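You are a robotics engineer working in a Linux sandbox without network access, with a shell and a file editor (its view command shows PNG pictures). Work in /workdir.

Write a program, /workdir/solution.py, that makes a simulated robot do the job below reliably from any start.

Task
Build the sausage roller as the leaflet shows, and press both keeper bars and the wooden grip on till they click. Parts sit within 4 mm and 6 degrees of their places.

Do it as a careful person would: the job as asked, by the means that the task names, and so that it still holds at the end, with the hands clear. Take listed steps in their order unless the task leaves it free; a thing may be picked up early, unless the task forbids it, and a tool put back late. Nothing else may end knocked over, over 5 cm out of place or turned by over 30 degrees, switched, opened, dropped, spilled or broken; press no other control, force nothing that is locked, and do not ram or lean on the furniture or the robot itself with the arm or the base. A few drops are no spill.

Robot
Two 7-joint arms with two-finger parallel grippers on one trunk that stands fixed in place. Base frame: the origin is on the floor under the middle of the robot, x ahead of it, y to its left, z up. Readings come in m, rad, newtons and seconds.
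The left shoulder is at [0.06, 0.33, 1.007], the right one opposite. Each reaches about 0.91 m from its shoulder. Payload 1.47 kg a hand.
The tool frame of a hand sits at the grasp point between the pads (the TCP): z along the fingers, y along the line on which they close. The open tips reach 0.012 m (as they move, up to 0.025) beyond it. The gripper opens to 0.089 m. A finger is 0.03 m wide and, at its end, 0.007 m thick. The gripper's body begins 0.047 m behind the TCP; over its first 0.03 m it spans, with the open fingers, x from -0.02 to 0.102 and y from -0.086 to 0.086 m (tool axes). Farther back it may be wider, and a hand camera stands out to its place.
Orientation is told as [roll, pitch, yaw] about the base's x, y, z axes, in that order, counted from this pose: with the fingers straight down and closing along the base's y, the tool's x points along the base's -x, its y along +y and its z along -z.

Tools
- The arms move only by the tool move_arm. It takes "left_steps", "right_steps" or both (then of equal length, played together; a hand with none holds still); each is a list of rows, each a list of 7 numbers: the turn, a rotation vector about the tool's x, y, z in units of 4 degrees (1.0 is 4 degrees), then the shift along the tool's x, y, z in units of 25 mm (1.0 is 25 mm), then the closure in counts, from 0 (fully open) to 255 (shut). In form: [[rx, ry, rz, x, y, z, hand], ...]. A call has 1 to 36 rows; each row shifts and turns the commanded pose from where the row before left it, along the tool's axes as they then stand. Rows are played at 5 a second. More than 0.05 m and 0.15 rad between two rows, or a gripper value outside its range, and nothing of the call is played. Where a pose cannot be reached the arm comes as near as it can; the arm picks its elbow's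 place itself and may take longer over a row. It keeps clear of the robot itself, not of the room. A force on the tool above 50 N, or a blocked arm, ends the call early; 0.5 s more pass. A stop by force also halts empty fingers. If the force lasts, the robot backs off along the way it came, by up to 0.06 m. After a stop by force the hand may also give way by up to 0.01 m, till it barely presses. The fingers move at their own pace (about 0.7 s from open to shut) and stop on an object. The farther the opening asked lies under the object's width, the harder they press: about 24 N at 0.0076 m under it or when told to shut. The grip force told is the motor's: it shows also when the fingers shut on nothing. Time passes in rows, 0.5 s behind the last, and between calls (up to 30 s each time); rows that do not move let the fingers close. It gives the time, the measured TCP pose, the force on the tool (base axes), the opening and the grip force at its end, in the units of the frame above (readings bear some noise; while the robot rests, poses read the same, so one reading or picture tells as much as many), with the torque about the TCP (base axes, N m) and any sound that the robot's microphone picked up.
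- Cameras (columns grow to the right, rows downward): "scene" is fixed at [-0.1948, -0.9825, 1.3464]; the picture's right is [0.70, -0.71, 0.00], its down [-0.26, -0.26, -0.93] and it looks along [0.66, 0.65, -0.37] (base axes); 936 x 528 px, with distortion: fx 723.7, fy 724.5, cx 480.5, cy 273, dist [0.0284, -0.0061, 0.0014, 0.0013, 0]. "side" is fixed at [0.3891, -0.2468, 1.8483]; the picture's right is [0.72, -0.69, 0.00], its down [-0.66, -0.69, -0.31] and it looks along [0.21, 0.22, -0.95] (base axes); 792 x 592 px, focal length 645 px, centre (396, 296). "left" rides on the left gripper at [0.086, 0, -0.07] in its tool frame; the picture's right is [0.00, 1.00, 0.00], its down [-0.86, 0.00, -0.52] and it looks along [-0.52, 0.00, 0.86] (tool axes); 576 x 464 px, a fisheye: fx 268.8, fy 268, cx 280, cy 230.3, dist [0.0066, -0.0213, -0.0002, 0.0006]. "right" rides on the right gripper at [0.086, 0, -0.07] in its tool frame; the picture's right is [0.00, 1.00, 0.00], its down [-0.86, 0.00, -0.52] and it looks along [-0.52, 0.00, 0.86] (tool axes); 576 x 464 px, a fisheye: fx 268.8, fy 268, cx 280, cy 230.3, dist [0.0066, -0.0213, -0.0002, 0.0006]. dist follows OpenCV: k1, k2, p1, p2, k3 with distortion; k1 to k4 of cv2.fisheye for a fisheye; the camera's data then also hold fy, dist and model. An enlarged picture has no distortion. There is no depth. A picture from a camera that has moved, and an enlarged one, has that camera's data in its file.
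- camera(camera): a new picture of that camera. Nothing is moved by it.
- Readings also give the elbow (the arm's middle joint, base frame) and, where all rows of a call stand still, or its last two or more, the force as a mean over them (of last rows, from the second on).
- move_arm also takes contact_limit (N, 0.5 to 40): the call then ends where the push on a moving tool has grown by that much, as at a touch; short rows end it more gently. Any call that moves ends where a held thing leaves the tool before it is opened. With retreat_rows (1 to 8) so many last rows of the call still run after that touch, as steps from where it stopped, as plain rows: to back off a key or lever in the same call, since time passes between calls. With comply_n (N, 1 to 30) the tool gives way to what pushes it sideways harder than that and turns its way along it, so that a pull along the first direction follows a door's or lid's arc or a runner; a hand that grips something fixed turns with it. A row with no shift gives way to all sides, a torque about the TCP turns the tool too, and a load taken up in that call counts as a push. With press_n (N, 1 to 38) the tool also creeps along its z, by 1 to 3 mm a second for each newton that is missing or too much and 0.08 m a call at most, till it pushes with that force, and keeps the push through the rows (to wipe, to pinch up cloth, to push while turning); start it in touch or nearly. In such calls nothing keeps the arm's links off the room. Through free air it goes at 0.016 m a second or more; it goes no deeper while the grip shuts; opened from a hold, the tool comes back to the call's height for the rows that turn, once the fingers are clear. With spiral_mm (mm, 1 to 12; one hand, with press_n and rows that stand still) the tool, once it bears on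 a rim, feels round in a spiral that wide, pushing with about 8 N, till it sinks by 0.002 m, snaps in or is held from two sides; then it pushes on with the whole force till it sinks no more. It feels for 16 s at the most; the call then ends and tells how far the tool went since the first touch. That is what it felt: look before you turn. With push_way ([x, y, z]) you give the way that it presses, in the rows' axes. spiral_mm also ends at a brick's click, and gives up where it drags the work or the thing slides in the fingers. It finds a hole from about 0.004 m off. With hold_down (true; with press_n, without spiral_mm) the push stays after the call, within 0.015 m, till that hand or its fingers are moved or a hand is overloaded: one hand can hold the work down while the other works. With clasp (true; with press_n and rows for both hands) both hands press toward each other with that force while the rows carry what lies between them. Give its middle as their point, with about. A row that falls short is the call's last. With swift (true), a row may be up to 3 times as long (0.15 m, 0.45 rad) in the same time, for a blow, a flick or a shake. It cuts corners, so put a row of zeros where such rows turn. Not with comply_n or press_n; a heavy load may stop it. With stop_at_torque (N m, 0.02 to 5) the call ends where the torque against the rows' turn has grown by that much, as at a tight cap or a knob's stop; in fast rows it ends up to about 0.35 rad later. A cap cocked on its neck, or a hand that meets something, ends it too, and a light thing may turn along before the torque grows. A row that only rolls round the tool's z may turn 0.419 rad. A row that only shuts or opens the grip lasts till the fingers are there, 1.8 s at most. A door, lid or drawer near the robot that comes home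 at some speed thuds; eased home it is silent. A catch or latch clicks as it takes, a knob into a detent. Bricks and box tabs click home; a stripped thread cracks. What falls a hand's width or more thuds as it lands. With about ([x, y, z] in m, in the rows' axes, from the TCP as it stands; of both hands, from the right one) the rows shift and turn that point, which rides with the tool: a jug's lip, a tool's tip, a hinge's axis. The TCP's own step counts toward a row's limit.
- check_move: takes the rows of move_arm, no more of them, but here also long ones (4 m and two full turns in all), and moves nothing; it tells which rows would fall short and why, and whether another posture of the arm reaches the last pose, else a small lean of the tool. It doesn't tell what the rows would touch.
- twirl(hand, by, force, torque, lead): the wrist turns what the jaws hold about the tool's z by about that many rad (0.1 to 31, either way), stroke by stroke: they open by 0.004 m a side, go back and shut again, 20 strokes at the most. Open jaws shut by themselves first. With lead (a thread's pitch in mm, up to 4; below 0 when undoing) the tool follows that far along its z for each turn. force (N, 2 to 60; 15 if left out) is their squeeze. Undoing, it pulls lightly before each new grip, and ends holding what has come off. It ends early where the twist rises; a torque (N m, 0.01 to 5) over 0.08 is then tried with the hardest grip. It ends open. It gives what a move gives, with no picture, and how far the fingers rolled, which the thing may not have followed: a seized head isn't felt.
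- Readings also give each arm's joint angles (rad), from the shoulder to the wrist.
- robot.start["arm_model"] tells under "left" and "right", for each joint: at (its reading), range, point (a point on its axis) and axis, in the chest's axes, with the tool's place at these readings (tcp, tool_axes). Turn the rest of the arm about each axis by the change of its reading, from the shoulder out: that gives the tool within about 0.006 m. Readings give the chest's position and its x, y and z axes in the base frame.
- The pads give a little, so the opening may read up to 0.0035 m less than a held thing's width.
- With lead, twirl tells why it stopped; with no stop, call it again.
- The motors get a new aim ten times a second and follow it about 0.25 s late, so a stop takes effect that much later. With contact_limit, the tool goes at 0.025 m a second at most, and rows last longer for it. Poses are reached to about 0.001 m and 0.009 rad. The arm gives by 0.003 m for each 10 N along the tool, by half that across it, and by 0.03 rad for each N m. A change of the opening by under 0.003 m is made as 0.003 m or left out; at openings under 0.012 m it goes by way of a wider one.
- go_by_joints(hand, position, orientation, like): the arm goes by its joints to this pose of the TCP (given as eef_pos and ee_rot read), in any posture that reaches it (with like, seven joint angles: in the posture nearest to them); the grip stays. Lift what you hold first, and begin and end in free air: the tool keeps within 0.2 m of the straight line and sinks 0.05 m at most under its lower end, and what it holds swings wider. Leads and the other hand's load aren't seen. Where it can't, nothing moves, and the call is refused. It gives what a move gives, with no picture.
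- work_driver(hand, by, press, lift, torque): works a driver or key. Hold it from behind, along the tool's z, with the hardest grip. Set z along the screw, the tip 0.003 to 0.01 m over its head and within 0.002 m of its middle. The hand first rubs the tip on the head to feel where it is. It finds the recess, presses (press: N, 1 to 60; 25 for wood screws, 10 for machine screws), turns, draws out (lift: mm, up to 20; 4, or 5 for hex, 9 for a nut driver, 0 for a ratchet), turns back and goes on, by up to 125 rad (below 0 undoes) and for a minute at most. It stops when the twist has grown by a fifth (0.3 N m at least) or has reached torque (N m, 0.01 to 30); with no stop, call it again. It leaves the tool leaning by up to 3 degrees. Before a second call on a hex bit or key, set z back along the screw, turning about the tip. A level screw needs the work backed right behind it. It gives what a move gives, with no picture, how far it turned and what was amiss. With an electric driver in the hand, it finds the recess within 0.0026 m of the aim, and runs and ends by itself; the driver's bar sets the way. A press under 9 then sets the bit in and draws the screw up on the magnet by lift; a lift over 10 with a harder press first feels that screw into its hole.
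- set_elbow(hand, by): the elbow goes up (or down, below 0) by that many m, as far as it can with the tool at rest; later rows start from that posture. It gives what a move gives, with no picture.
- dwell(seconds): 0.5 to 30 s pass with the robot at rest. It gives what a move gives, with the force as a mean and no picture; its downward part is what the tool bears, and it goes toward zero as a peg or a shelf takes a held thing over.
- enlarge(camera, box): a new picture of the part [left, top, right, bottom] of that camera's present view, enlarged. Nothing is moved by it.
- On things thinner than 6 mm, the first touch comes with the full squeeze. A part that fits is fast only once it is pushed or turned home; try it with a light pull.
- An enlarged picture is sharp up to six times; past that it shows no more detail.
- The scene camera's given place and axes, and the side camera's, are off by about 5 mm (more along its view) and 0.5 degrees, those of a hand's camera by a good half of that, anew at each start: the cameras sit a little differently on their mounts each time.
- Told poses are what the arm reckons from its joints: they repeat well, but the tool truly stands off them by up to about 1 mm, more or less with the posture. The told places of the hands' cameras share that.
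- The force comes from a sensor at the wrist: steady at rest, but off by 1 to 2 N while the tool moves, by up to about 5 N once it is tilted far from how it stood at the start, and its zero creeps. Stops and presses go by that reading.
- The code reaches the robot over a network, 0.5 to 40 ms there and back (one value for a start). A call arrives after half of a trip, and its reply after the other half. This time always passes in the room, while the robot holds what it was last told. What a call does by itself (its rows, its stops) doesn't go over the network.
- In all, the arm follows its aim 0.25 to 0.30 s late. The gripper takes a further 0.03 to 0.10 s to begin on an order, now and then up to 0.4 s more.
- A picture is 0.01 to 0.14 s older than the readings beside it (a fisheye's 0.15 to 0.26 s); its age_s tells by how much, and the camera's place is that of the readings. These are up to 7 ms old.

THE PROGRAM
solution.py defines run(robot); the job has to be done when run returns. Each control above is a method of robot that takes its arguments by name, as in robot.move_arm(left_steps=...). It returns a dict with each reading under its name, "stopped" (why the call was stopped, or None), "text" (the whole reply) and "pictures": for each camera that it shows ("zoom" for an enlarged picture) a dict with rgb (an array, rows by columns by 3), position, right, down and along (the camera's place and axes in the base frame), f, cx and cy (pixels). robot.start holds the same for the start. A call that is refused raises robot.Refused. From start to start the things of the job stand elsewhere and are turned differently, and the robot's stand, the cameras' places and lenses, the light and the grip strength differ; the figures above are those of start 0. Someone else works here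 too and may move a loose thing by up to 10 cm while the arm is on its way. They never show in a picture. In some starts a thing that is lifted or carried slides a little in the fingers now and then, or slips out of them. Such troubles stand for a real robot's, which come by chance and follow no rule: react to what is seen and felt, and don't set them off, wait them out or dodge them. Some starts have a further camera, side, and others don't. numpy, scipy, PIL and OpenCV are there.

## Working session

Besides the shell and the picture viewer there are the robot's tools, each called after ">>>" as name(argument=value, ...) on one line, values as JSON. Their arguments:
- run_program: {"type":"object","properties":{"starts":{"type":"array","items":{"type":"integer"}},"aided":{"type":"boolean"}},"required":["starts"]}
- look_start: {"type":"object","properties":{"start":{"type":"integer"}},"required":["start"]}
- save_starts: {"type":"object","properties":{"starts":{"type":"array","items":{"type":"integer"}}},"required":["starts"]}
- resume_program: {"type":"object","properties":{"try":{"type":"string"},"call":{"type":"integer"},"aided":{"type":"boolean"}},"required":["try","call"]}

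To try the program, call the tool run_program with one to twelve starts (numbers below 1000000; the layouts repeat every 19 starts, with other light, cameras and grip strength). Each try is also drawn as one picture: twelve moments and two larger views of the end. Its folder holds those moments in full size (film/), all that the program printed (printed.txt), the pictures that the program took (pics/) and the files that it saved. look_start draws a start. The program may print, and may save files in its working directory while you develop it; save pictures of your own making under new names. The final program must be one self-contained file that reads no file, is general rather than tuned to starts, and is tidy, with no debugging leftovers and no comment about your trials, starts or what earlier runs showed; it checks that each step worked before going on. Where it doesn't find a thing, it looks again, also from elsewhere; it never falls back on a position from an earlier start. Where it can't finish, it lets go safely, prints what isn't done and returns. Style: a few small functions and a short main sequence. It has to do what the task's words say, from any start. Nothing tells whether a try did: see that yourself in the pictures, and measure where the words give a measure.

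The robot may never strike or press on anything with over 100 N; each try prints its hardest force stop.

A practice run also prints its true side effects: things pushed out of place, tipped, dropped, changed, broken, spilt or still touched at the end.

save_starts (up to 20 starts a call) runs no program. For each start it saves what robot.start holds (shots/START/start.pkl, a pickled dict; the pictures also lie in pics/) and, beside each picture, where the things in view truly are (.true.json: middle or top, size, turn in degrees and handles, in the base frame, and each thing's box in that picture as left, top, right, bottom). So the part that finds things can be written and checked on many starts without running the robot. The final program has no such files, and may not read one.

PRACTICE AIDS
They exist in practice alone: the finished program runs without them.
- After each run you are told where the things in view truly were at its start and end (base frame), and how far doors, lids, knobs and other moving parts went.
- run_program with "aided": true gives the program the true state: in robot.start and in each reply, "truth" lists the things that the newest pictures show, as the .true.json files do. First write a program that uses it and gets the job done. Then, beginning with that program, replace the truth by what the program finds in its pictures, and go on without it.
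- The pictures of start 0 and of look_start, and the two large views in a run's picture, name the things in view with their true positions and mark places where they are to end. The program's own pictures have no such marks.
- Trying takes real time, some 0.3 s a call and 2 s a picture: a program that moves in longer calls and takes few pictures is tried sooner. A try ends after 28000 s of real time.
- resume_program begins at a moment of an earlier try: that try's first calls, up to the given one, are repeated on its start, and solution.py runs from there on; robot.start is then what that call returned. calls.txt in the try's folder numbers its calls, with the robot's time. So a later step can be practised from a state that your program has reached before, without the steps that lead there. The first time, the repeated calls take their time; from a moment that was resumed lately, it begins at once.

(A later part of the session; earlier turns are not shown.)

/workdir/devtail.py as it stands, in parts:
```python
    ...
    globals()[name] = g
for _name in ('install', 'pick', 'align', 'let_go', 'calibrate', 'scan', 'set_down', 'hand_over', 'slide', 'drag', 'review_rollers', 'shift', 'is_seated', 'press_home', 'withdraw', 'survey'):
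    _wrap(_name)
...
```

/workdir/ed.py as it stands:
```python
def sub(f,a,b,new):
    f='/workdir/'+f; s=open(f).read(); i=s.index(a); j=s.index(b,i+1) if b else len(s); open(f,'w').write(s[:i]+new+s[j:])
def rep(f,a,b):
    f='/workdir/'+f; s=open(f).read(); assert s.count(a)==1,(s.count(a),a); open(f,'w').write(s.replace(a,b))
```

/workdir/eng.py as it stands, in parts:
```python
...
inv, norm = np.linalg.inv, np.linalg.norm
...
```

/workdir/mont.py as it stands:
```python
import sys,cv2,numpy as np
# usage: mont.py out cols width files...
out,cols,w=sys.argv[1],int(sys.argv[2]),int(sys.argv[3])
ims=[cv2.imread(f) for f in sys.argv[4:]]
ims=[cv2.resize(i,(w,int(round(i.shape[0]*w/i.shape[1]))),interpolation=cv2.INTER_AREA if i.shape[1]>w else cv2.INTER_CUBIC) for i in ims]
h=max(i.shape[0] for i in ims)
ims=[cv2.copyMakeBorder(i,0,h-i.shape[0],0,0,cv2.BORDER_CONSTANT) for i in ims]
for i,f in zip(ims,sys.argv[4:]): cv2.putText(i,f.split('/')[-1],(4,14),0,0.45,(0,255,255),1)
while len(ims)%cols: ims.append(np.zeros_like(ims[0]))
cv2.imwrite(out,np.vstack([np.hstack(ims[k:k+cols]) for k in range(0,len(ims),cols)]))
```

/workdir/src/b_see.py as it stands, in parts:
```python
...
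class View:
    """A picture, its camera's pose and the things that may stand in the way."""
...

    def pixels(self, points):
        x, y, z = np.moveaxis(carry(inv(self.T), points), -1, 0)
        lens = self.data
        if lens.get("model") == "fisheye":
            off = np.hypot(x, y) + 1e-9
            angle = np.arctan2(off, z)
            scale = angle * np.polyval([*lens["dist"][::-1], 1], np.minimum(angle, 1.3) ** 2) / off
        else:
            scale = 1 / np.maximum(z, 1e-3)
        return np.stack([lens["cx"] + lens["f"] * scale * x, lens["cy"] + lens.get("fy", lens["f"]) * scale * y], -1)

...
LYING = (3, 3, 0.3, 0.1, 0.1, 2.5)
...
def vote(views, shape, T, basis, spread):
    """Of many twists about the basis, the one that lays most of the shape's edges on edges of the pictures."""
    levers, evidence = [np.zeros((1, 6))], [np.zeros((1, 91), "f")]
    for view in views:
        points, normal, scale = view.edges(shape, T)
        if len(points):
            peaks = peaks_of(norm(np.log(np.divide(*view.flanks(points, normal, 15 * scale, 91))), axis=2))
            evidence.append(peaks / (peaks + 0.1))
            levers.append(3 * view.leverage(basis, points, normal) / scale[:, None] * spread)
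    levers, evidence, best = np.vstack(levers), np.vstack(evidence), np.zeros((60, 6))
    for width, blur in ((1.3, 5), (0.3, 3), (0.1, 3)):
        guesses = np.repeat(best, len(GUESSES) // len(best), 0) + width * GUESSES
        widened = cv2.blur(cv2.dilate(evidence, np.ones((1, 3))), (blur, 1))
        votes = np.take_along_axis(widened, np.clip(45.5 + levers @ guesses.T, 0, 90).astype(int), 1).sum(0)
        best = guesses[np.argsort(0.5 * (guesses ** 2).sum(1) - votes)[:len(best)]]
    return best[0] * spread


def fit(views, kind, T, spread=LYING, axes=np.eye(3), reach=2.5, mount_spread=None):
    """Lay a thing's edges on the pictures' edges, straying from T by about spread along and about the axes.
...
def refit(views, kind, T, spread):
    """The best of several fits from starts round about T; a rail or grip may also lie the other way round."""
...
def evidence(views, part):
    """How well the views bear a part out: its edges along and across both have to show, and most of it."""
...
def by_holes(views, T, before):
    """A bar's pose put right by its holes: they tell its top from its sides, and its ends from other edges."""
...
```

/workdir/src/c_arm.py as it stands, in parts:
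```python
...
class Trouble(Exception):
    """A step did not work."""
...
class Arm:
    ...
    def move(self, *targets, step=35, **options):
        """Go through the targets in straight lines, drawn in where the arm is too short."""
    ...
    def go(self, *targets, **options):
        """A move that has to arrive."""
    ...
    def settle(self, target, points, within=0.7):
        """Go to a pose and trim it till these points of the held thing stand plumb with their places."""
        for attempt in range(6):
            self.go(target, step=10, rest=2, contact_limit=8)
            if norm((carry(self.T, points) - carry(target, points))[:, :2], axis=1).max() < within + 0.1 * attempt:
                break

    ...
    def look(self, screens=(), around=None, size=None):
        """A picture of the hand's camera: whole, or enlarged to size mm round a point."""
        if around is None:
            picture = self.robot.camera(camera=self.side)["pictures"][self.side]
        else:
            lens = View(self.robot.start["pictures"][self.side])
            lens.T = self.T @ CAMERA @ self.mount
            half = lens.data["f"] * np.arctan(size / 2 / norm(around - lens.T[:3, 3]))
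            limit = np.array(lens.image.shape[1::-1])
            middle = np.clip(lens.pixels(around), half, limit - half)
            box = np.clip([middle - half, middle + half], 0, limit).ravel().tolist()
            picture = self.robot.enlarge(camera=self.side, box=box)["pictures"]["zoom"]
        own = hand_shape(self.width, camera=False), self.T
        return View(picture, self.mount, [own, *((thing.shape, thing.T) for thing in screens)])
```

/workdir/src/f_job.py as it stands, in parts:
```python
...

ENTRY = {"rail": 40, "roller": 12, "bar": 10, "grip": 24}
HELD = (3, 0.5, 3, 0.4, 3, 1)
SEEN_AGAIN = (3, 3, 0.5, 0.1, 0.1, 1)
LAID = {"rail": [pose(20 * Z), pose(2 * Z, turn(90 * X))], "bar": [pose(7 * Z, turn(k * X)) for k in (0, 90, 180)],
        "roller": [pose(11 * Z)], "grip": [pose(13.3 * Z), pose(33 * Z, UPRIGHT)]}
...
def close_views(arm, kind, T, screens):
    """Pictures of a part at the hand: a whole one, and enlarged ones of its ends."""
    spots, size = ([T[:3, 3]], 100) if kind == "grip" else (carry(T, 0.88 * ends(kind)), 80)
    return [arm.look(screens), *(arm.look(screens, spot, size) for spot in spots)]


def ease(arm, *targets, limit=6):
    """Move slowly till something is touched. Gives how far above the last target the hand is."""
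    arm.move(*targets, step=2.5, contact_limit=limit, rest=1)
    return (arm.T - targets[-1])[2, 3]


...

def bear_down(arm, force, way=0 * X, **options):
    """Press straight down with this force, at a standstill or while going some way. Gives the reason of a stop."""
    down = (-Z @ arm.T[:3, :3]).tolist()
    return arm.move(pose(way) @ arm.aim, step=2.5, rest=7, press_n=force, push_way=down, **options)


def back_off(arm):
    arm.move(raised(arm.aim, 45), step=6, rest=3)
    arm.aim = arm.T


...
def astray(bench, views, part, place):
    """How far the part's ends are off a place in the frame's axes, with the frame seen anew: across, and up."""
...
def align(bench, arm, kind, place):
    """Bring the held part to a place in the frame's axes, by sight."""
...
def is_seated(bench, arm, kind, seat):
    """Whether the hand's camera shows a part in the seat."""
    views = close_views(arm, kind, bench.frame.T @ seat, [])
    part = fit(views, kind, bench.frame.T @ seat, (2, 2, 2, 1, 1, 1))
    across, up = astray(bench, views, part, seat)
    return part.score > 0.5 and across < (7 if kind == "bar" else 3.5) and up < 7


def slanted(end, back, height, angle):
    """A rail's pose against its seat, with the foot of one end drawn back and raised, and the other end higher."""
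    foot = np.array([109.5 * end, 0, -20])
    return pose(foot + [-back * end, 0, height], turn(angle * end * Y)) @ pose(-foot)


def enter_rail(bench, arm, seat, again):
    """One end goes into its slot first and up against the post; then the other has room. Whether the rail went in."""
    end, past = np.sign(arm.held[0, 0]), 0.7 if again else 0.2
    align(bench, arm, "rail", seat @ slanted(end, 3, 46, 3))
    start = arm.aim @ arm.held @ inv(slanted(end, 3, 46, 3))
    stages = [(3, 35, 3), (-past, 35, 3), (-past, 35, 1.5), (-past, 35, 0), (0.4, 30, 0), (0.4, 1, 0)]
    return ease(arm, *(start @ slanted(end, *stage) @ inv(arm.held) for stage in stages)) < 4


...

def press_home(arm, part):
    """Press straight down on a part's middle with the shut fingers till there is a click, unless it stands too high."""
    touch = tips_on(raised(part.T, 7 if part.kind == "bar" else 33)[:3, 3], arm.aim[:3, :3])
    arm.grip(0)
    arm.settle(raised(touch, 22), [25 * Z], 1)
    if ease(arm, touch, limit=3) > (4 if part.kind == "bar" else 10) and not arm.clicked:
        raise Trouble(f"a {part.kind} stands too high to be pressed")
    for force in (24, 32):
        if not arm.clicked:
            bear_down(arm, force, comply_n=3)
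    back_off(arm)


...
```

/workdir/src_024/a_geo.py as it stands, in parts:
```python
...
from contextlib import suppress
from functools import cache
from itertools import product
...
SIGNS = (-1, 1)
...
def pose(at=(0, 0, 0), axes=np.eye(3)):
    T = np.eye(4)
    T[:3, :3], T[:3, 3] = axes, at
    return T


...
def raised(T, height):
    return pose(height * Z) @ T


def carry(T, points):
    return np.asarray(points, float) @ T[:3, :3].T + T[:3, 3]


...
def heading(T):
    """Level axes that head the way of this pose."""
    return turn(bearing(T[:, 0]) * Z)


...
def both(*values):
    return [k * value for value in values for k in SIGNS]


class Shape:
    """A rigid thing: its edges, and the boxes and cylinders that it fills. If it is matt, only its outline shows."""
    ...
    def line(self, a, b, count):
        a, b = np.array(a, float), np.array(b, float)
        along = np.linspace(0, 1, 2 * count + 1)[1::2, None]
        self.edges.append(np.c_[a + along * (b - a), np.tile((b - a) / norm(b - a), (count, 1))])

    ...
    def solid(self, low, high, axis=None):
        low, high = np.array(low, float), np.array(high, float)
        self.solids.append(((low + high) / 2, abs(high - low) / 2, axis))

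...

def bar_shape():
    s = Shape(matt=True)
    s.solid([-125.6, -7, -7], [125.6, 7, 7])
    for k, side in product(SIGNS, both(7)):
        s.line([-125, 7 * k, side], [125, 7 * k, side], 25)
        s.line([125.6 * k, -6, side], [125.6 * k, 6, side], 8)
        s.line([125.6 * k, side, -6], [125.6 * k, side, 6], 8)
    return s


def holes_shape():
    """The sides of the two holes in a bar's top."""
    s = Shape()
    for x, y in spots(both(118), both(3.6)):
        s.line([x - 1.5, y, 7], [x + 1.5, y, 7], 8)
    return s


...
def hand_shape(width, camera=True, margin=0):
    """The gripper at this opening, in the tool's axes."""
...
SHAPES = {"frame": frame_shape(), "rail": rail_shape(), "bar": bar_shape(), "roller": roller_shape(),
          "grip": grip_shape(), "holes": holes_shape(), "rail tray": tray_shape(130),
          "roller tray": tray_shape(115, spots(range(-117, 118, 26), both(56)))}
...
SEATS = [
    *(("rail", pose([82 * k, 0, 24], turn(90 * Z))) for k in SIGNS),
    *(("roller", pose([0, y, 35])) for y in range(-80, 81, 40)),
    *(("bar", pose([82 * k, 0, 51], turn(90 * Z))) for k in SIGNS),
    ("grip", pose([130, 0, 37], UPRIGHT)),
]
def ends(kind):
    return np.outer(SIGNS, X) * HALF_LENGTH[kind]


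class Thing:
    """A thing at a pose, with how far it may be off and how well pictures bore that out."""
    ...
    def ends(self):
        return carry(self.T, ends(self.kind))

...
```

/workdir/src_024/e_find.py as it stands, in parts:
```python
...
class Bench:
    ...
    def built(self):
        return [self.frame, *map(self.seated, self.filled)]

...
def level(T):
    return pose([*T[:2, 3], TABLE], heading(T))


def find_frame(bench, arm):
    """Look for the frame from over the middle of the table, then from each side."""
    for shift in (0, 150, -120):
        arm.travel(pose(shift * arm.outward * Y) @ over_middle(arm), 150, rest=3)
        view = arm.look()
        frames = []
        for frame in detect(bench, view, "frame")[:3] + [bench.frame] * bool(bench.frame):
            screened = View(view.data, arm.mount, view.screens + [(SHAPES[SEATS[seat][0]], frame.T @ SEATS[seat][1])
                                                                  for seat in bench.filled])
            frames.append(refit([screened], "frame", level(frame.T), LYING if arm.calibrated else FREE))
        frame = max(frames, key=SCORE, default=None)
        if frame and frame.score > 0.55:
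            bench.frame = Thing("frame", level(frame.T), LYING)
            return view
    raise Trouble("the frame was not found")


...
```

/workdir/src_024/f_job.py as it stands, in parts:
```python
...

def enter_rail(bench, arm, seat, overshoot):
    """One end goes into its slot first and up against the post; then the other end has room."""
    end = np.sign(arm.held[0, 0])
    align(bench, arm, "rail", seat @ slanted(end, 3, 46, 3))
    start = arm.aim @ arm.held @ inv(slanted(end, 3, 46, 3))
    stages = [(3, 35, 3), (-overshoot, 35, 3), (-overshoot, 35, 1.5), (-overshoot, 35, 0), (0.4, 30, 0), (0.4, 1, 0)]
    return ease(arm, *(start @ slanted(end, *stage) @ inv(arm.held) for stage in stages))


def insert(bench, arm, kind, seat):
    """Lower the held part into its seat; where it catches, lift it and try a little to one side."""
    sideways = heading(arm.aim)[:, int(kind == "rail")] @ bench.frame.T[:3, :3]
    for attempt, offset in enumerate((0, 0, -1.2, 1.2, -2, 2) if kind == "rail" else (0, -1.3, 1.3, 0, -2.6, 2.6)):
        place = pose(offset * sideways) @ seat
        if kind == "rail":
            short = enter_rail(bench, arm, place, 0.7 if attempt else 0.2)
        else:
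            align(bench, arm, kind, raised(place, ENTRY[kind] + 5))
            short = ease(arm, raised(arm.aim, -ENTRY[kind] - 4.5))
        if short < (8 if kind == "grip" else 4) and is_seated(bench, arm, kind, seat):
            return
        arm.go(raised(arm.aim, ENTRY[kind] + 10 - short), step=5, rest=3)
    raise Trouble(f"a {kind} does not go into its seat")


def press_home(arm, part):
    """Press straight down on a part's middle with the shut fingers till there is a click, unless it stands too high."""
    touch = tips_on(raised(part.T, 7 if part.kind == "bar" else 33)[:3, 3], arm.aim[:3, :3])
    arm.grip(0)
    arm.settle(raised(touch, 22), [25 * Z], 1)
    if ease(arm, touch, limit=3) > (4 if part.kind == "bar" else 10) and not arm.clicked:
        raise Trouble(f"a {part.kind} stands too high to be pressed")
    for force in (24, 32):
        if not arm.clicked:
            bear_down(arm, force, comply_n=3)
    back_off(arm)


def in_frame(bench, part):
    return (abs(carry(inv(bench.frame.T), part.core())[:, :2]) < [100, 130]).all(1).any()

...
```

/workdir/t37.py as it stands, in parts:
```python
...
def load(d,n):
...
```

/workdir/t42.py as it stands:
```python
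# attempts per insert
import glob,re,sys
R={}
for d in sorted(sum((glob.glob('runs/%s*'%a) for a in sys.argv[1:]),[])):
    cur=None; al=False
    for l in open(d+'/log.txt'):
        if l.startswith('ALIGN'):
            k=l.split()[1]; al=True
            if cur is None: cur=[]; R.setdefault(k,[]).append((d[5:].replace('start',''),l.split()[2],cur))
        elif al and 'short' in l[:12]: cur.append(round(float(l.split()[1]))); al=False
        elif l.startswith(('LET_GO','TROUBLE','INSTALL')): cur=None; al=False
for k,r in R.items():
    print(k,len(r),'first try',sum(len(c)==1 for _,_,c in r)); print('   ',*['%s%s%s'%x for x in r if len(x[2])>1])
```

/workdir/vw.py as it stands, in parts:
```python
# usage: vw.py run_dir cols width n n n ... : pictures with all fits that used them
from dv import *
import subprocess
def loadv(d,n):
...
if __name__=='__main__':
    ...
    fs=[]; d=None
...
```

View /workdir/tmp/m.png

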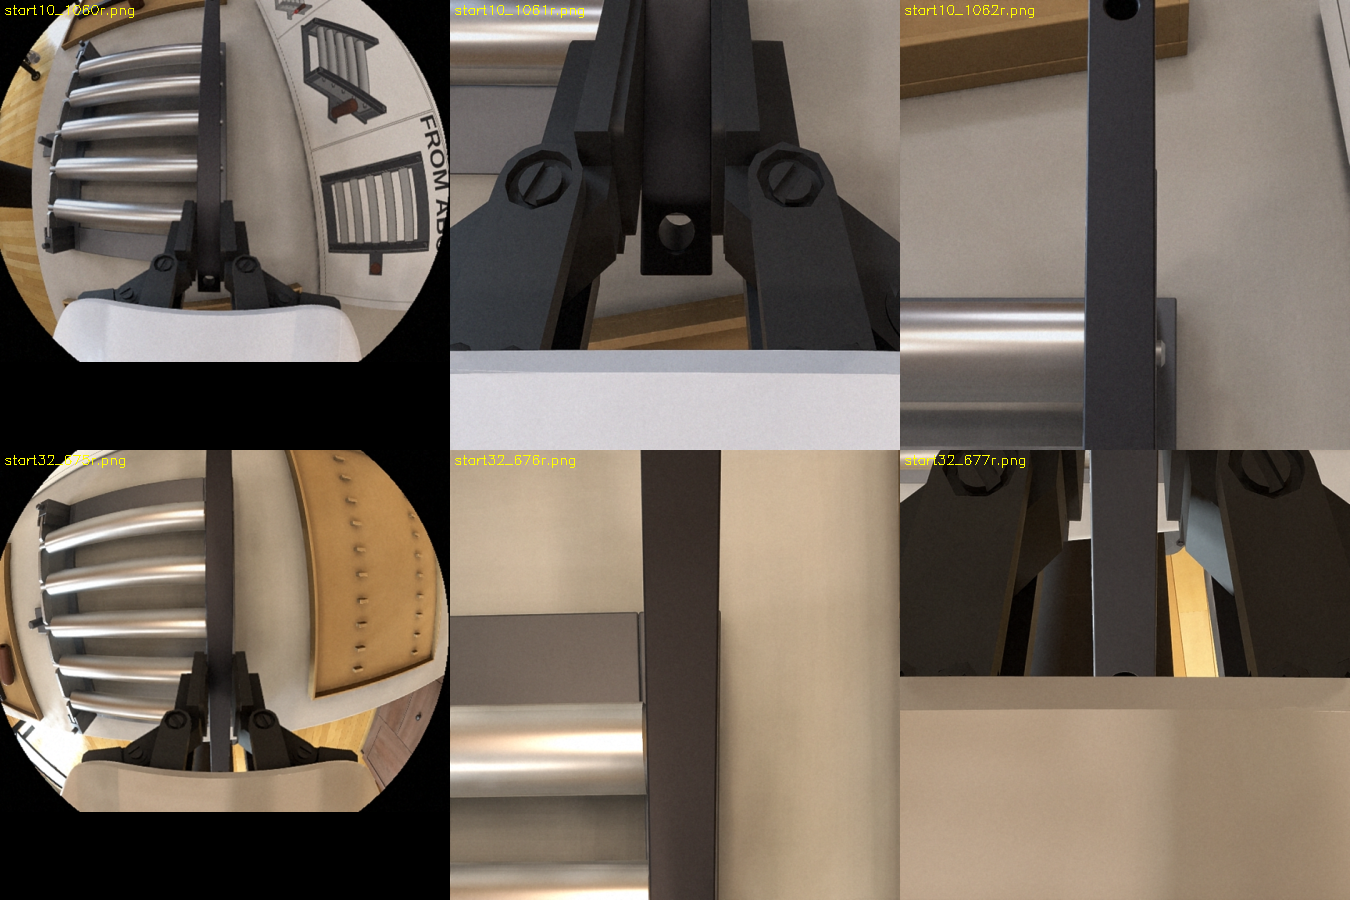

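```bash
cd /workdir && export OMP_NUM_THREADS=1; cat > p.py <<'E'
from ed import *
sub('src/a_geo.py','def bar_shape():','def holes_shape','''def bar_shape():
    """With its bevelled edges the bar looks a little smaller than it is."""
    s = Shape(matt=True)
    s.solid([-125.6, -6.85, -6.85], [125.6, 6.85, 6.85])
    for k, side in product(SIGNS, both(6.85)):
        s.line([-125, 6.85 * k, side], [125, 6.85 * k, side], 25)
        s.line([125.6 * k, -6, side], [125.6 * k, 6, side], 8)
        s.line([125.6 * k, side, -6], [125.6 * k, side, 6], 8)
    return s


''')
sub('src/f_job.py','def bear_down(','def back_off(','''def bear_down(arm, force, way=0 * X, **options):
    """Press straight down with this force, at a standstill or while going some way."""
    arm.move(pose(way) @ arm.aim, step=2.5, rest=7, press_n=force, push_way=(-Z @ arm.T[:3, :3]).tolist(), **options)


''')
rep('src/f_job.py','"bar": 10, "grip"','"bar": 14, "grip"')
sub('src/f_job.py','def enter_rail(','def press_home(','''def enter_rail(bench, arm, seat, overshoot):
    """One end goes into its slot first and up against the post; then the other end has room."""
    end = np.sign(arm.held[0, 0])
    align(bench, arm, "rail", seat @ slanted(end, 3, 46, 3))
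    start = arm.aim @ arm.held @ inv(slanted(end, 3, 46, 3))
    stages = [(3, 35, 3), (-overshoot, 35, 3), (-overshoot, 35, 1.5), (-overshoot, 35, 0), (0.4, 30, 0), (0.4, 1, 0)]
    return ease(arm, *(start @ slanted(end, *stage) @ inv(arm.held) for stage in stages))


def lower(bench, arm, kind, place):
    """Come straight down to a place. Gives how far above it the part stops."""
    align(bench, arm, kind, raised(place, ENTRY[kind] + 5))
    return ease(arm, raised(arm.aim, -ENTRY[kind] - 4.5))


def enter_bar(bench, arm, seat):
    """Pictures tell a bar's height badly, and with it its place lengthwise. So it is first set on top of its pegs,
    beside the holes, where it lies level at a known height."""
    lower(bench, arm, "bar", seat @ pose(4 * Y))
    T = arm.T @ arm.held
    views = close_views(arm, "bar", T, [])
    astray(bench, views, Thing("bar", T), seat)
    for view in views:
        del view.screens[1:]
    T = pose([*T[:2, 3], (bench.frame.T @ seat)[2, 3] + 10], heading(T))
    T = by_holes(views, fit(views, "bar", T, ON_PEGS, heading(T)).T, T)
    arm.held = inv(arm.T) @ pose(T[:3, 3], heading(T))
    arm.settle(bench.frame.T @ raised(seat, 14) @ inv(arm.held), carry(arm.held, ends("bar")))
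    return ease(arm, raised(arm.aim, -13))


def insert(bench, arm, kind, seat):
    """Lower the held part into its seat; where it catches, lift it and try a little to one side."""
    sideways = heading(arm.aim)[:, int(kind == "rail")] @ bench.frame.T[:3, :3]
    for attempt, offset in enumerate((0, 0, *both(1.2, 2.2))):
        place = pose(offset * sideways) @ seat
        if kind == "rail":
            short = enter_rail(bench, arm, place, 0.7 if attempt else 0.2)
        else:
            short = enter_bar(bench, arm, place) if kind == "bar" else lower(bench, arm, kind, place)
        if short < (8 if kind == "grip" else 4) and is_seated(bench, arm, kind, seat):
            return
        arm.go(raised(arm.aim, ENTRY[kind] + 10 - short), step=5, rest=3)
    raise Trouble(f"a {kind} does not go into its seat")


''')
# let astray leave the views as they are
rep('src/f_job.py','''    for view in views:
        view.screens += [(thing.shape, thing.T) for thing in [part, *bench.built()[1:]]]
    frame = fit(views, "frame", level(bench.frame.T), SEEN_AGAIN)
''','''    frame = fit([view.behind([part, *bench.built()[1:]]) for view in views], "frame", level(bench.frame.T), SEEN_AGAIN)
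''')
rep('src/f_job.py','''    for view in views:
        del view.screens[1:]
''','')
rep('src/f_job.py','LAID = {','ON_PEGS = (3, 1, 0.05, 0.1, 0.02, 0.7)\nLAID = {')
rep('src/b_see.py','''    def pixels(self, points):''','''    def behind(self, things):
        """The same view with more things in the way."""
        view = copy(self)
        view.screens = self.screens + [(thing.shape, thing.T) for thing in things]
        return view

    def pixels(self, points):''')
rep('src/a_geo.py','from functools','from copy import copy\nfrom functools')
rep('src/c_arm.py','''        own = hand_shape(self.width, camera=False), self.T
        return View(picture, self.mount, [own, *((thing.shape, thing.T) for thing in screens)])''','''        return View(picture, self.mount, [(hand_shape(self.width, camera=False), self.T)]).behind(screens)''')
rep('src/e_find.py','''            screened = View(view.data, arm.mount, view.screens + [(SHAPES[SEATS[seat][0]], frame.T @ SEATS[seat][1])
                                                                  for seat in bench.filled])
''','''            screened = view.behind(Thing(SEATS[seat][0], frame.T @ SEATS[seat][1]) for seat in bench.filled)
''')
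E
python p.py; awk 'length>120' src/*.py; python t58.py 024; timeout 400 python t51.py 024 | tail -22
```

```text
024_start48 356[5.4 ray -0.1 pin 0.1 hol 0.1] 365[6.4 ray 0.3 pin 0.5 hol 0.5] 383[6.6 ray 0.2 pin 0.3 hol 0.3] 398[6.2 ray -0.0 pin 0.2 hol 0.1] 408[5.7 ray -0.0 pin 0.2 hol 0.1] 490[7.7 ray 0.7 pin 11.0 hol 0.9] 500[7.7 ray 0.7 pin 12.2 hol 0.9] 510[7.5 ray 0.3 pin 8.7 hol 0.5] 520[8.0 ray 0.1 pin 8.1 hol 0.3] 530[7.2 ray -1.4 pin 9.0 hol -1.2] 596[8.8 ray 0.6 pin 10.7 hol 0.7] 609[7.2 ray -0.6 pin 9.1 hol -0.4] 625[7.9 ray 0.5 pin 8.5 hol 0.7] 635[7.4 ray -0.1 pin 9.1 hol 0.1] 645[7.3 ray -1.3 pin 9.1 hol -1.1] 747[5.7 ray -0.2 pin -0.0 hol -0.1] 756[6.2 ray 0.3 pin 0.5 hol 0.5] 769[6.6 ray 0.2 pin 0.4 hol 0.4] 785[7.2 ray 0.1 pin 0.3 hol 0.3] 797[7.1 ray 0.6 pin 0.7 hol 0.7] 913[1.3 ray -1.6 pin -1.5 hol -1.5] 925[1.8 ray -0.5 pin -0.4 hol -0.4]
024_start58 339[-0.4 ray 0.6 pin 0.6 hol 0.6S] 350[-0.2 ray -0.4 pin -0.3 hol -0.3S] 359[-0.4 ray -0.7 pin -0.7 hol -0.7S] 369[-0.2 ray -0.8 pin -0.7 hol -0.7S] 378[-0.5 ray -1.0 pin -1.0 hol -1.0S] 436[0.6 ray -0.5 pin -0.4 hol -0.4] 455[-0.0 ray -0.9 pin -0.8 hol -0.7] 643[0.5 ray -0.3 pin -0.2 hol -0.2]
024_start48 461 1 P t0 old [-0.9 -1.2  3.8] 1 new [-1.4 -0.6 -1. ] 0 0.93 2.2s
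024_start48 462 1 P t0 old [-10.3  -2.   16.2] 1 new [ 0.3 -2.  16.2] 0 0.90 2.1s
024_start48 568 1 L t0 old [-9.9 -1.5 -0.4] 1 new [-1.  -1.5  0.6] 0 0.86 2.2s
024_start48 677 1 L t2 old [-1.6 -0.8 -0.4] 0 new [-3.4 -2.3 -4.5] 0 0.84 1.7s
024_start48 694 3 P t2 old [25.4 -7.4 19.9] 0 new [-9.  -8.3 26.2] 1 0.67 5.0s
024_start48 718 1 L t2 old [-1.6 -0.5  0.2] 0 new [-3.5 -2.1 -4.4] 0 0.81 1.8s
024_start48 834 1 L t0 old [ 2.1 -4.8 18.4] 0 new [ 0.  -0.8  0.5] 0 0.78 1.9s
024_start48 853 1 P t0 old [ 4.  -0.8 -4.4] 0 new [ 4.1 -0.8 -2.9] 0 0.86 2.2s
024_start48 855 3 P t0 old [ 9.5 -1.   5.3] 1 new [-1.8 -0.6 -1.1] 0 0.84 5.5s
024_start48 859 3 P t0 old [10.6 -0.3 -4.6] 1 new [ 0.6 -1.  -0.3] 0 0.90 4.8s
024_start48 863 3 P t0 old [ 1.  -0.3 -8.9] 0 new [ 1.4 -0.1 -8.5] 0 0.93 4.0s
024_start48 891 1 L t0 old [-5.2 -5.3 14.8] 1 new [-0.3 -1.6  0.4] 0 0.79 1.8s
024_start48 951 3 L t0 old [-0.9 -1.2 -3.5] 0 new [-0.3 -1.   0.5] 0 0.91 5.3s
024_start49 42 1 L t0 old [-4.2  2.1 14.4] 0 new [1.5 0.6 0.3] 0 0.94 1.9s
024_start49 253 1 L t0 old [-1.5  0.6  5.5] 0 new [1.3 0.  0.3] 0 0.96 2.4s
024_start58 252 1 L t0 old [-9.9 -1.1 -0.1] 1 new [ 0.4 -1.2 -0.3] 0 0.87 2.0s
024_start58 300 3 L t0 old [-3.8 -0.4  0.3] 1 new [ 1.  -0.4  1.3] 0 0.71 5.8s
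024_start58 313 3 F t45 old [-0.8 -0.8 -1.5] 1 new [1.6 2.9 1.2] 0 0.92 3.2s
024_start58 497 3 L t90 old [-2.1  0.4 -4.2] 1 new [-2.1  0.4 -4.1] 1 0.83 5.9s
024_start58 592 3 L t90 old [-1.6  0.3 -4.4] 1 new [-1.7  0.4 -4.6] 1 0.89 5.7s
024_start58 605 3 F t45 old [ 1.4 -3.  -2.1] 0 new [0.5 0.6 1.8] 1 0.86 2.8s
60 >3.5: [20 10] median [1.84 1.63]
```

```bash
cd /workdir && export OMP_NUM_THREADS=1; cat > t59.py <<'E'
from vw import *
C=[c for c in pickle.load(open('tmp/barcases.pkl','rb')) if c['doubt']==LYING and abs(c['c'][2]-c['T0'][2,3])<3]
C=[c for c in C if len(c['ns'])==3]+[c for c in C if len(c['ns'])==1][::3]
def mk(h):
    s = Shape(matt=True); s.solid([-125.6, -h, -h], [125.6, h, h])
    for k, side in product(SIGNS, both(h)):
        s.line([-125, h * k, side], [125, h * k, side], 25); s.line([125.6 * k, -6, side], [125.6 * k, 6, side], 8); s.line([125.6 * k, side, -6], [125.6 * k, side, 6], 8)
    return s
V=[[loadv(c['d'],n) for n in c['ns']] for c in C]
for h in (7,6.92,6.85):
    SHAPES['bar']=mk(h); R={1:[],3:[]}
    for c,vs in zip(C,V):
        s=refit(vs,'bar',c['T0'],LYING); e=evidence(vs,s); s.T=by_holes(vs,s.T,c['T0']); R[len(vs)].append(max(e,evidence(vs,s)))
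    print(h,*['%d views n%d low %s mean %.2f'%(k,len(r),np.sort(r)[:5].round(2),np.mean(r)) for k,r in R.items()],flush=True)
E
python t59.py
```

```text
7 1 views n33 low [0.66 0.79 0.8  0.91 0.92] mean 0.94 3 views n35 low [0.74 0.75 0.81 0.84 0.84] mean 0.91
6.92 1 views n33 low [0.78 0.79 0.81 0.92 0.93] mean 0.95 3 views n35 low [0.73 0.75 0.83 0.83 0.85] mean 0.91
6.85 1 views n33 low [0.78 0.78 0.81 0.92 0.93] mean 0.95 3 views n35 low [0.71 0.73 0.83 0.84 0.86] mean 0.90
```

```bash
cd /workdir && sed -i 's/6\.85/6.9/g' src/a_geo.py && grep -n '6\.9' src/a_geo.py && sed -i "s/'is_seated', /'is_seated', 'enter_bar', /" devtail.py && ./build.sh dev
```

```text
204:    s.solid([-125.6, -6.9, -6.9], [125.6, 6.9, 6.9])
205:    for k, side in product(SIGNS, both(6.9)):
206:        s.line([-125, 6.9 * k, side], [125, 6.9 * k, side], 25)
1597 solution.py
```

>>> run_program(starts=[86,59], aided=true)

```text
start 86: the program ran to its end; ended at 821 s after 459 calls; force stops 0; side effects: none; picture: runs/027_start86/film.png
truly, at the start (base frame, m): sausage roller frame middle [0.685, -0.057, 0.767], turned 172.0 degrees; notched side rail middle [0.688, 0.367, 0.764], turned 3.0 degrees; notched side rail middle [0.69, 0.322, 0.764], turned 3.0 degrees; steel roller middle [0.621, -0.357, 0.755], turned -88.0 degrees; steel roller middle [0.673, -0.355, 0.755], turned -88.0 degrees; steel roller middle [0.725, -0.354, 0.755], turned -88.0 degrees; steel roller middle [0.777, -0.352, 0.755], turned -88.0 degrees; steel roller middle [0.829, -0.35, 0.755], turned -88.0 degrees; black keeper bar middle [0.692, 0.277, 0.751], turned -87.0 degrees; black keeper bar middle [0.694, 0.232, 0.751], turned -87.0 degrees; wooden roller grip middle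 [0.696, 0.184, 0.777], turned -87.0 degrees
truly, at the end (base frame, m): sausage roller frame middle [0.656, -0.054, 0.767], turned 173.0 degrees; notched side rail middle [0.762, -0.067, 0.765], turned -97.0 degrees; notched side rail middle [0.6, -0.047, 0.765], turned -97.0 degrees; steel roller middle [0.691, 0.022, 0.776], turned -7.0 degrees; steel roller middle [0.687, -0.018, 0.776], turned -7.0 degrees; steel roller middle [0.682, -0.058, 0.776], turned -7.0 degrees; steel roller middle [0.677, -0.097, 0.776], turned -7.0 degrees; steel roller middle [0.672, -0.137, 0.776], turned -7.0 degrees; black keeper bar middle [0.763, -0.067, 0.792], turned 173.0 degrees; black keeper bar middle [0.6, -0.047, 0.792], turned 173.0 degrees; wooden roller grip middle [0.552, -0.042, 0.779], turned -112.0 degrees; roller rail tray middle [0.692, 0.275, 0.751], turned -87.0 degrees; roller tray middle [0.723, -0.354, 0.747], turned -88.0 degrees
The sausage roller is built.
calls 459 cpu 559

start 59: the program ran to its end; ended at 604 s after 386 calls; force stops 0; side effects: none; picture: runs/027_start59/film.png
truly, at the start (base frame, m): sausage roller frame middle [0.679, 0.036, 0.767], turned -93.0 degrees; notched side rail middle [0.668, 0.42, 0.764], turned 0.0 degrees; notched side rail middle [0.668, 0.375, 0.764], turned 0.0 degrees; steel roller middle [0.563, -0.275, 0.755], turned -95.0 degrees; steel roller middle [0.615, -0.28, 0.755], turned -95.0 degrees; steel roller middle [0.666, -0.285, 0.755], turned -95.0 degrees; steel roller middle [0.718, -0.29, 0.755], turned -95.0 degrees; steel roller middle [0.77, -0.295, 0.755], turned -95.0 degrees; black keeper bar middle [0.668, 0.33, 0.751], turned -90.0 degrees; black keeper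 bar middle [0.668, 0.285, 0.751], turned -90.0 degrees; wooden roller grip middle [0.571, 0.234, 0.757], turned 11.0 degrees; roller rail tray middle [0.668, 0.327, 0.751], turned -90.0 degrees
truly, at the end (base frame, m): sausage roller frame middle [0.679, 0.036, 0.767], turned -93.0 degrees; notched side rail middle [0.684, 0.144, 0.765], turned -3.0 degrees; notched side rail middle [0.676, -0.02, 0.765], turned -3.0 degrees; steel roller middle [0.76, 0.059, 0.776], turned -93.0 degrees; steel roller middle [0.72, 0.06, 0.776], turned -93.0 degrees; steel roller middle [0.679, 0.062, 0.776], turned -93.0 degrees; steel roller middle [0.64, 0.064, 0.776], turned -93.0 degrees; steel roller middle [0.6, 0.067, 0.776], turned -93.0 degrees; black keeper bar middle [0.684, 0.144, 0.792], turned -93.0 degrees; black keeper bar middle [0.676, -0.02, 0.792], turned -93.0 degrees; wooden roller grip middle [0.674, -0.068, 0.779], turned 35.0 degrees; roller rail tray middle [0.668, 0.326, 0.751], turned -90.0 degrees; roller tray middle [0.667, -0.285, 0.747], turned -95.0 degrees
The sausage roller is built.
calls 386 cpu 166
```

```bash
cd /workdir && export OMP_NUM_THREADS=1; for r in 86 59; do awk '/ENTER_BAR/{f=1} /PICK/{f=0} f' runs/027_start$r/log.txt | grep 'short\|ENTER\|TROUBLE\|astray\|PRESS\|LET_GO\|snap' | sed 's/push_\[[^]]*\]//; s/the commanded pose is now the measured one//g; s/q[-0-9,]* //' | cut -c1-100 | tr -s ' ' | tr '\n' ';' | sed 's/ENTER/\nENTER/g'; echo; done; python t42.py 027
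```

```text
ENTER_BAR #340; astray 6.4 12.2; astray 1.5 -0.1; short 7.9; astray 4.6 8.2; short 1.5; astray 0.8 1.7;LET_GO 22 #360; astray 0.8 2.2;PRESS_HOME bar(763.0,-67.7,791.3|0.0,0.0,-96.9) #365; short 2.1; #370 t692 r n8 (762.6,-70.0,827.5|0.8,33.9,-96.5) w0.0 F[-4.6 -1.2 23. ] press24 compl3 {'heard';
ENTER_BAR #383; astray 4.2 10.8; astray 0.8 0.2; short 8.9; astray 4.5 9.4; short 0.9; astray 0.5 2.3;LET_GO 22 #413; astray 0.7 1.7;PRESS_HOME bar(599.7,-46.5,790.9|0.0,0.1,-97.0) #418; short 3.0; #422 t762 l n8 (599.2,-43.4,827.6|-1.1,35.3,82.6) w0.0 F[-3.2 2. 23.2] press24 compl3 {'heard';

ENTER_BAR #255; astray 4.9 7.9; astray 1.2 -0.2; short 7.8; astray 4.6 8.8; short 1.5; astray 0.6 2.4;LET_GO 22 #278; astray 0.6 2.3;PRESS_HOME bar(676.1,-19.4,791.5|-0.0,0.0,-2.9) #283; short 2.1; #287 t440 l n8 (678.7,-19.0,827.4|0.3,24.5,177.1) w0.0 F[-3.5 2.8 22.8] press24 compl3 {'heard';
ENTER_BAR #298; astray 3.5 20.0; astray 1.6 0.1; astray 0.7 0.5; short 10.0; astray 4.0 11.5; short 1.3; astray 0.4 2.4;LET_GO 22 #326; astray 0.5 2.3;PRESS_HOME bar(683.8,144.3,791.3|0.0,-0.0,-2.8) #331; short 2.3; #335 t496 l n8 (685.9,144.1,827.5|0.3,25.9,177.1) w0.0 F[-5.4 2. 24.2] press24 compl3 {'heard';
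rail 4 first try 4
   
roller 10 first try 10
   
bar 4 first try 4
   
grip 2 first try 2
   
```

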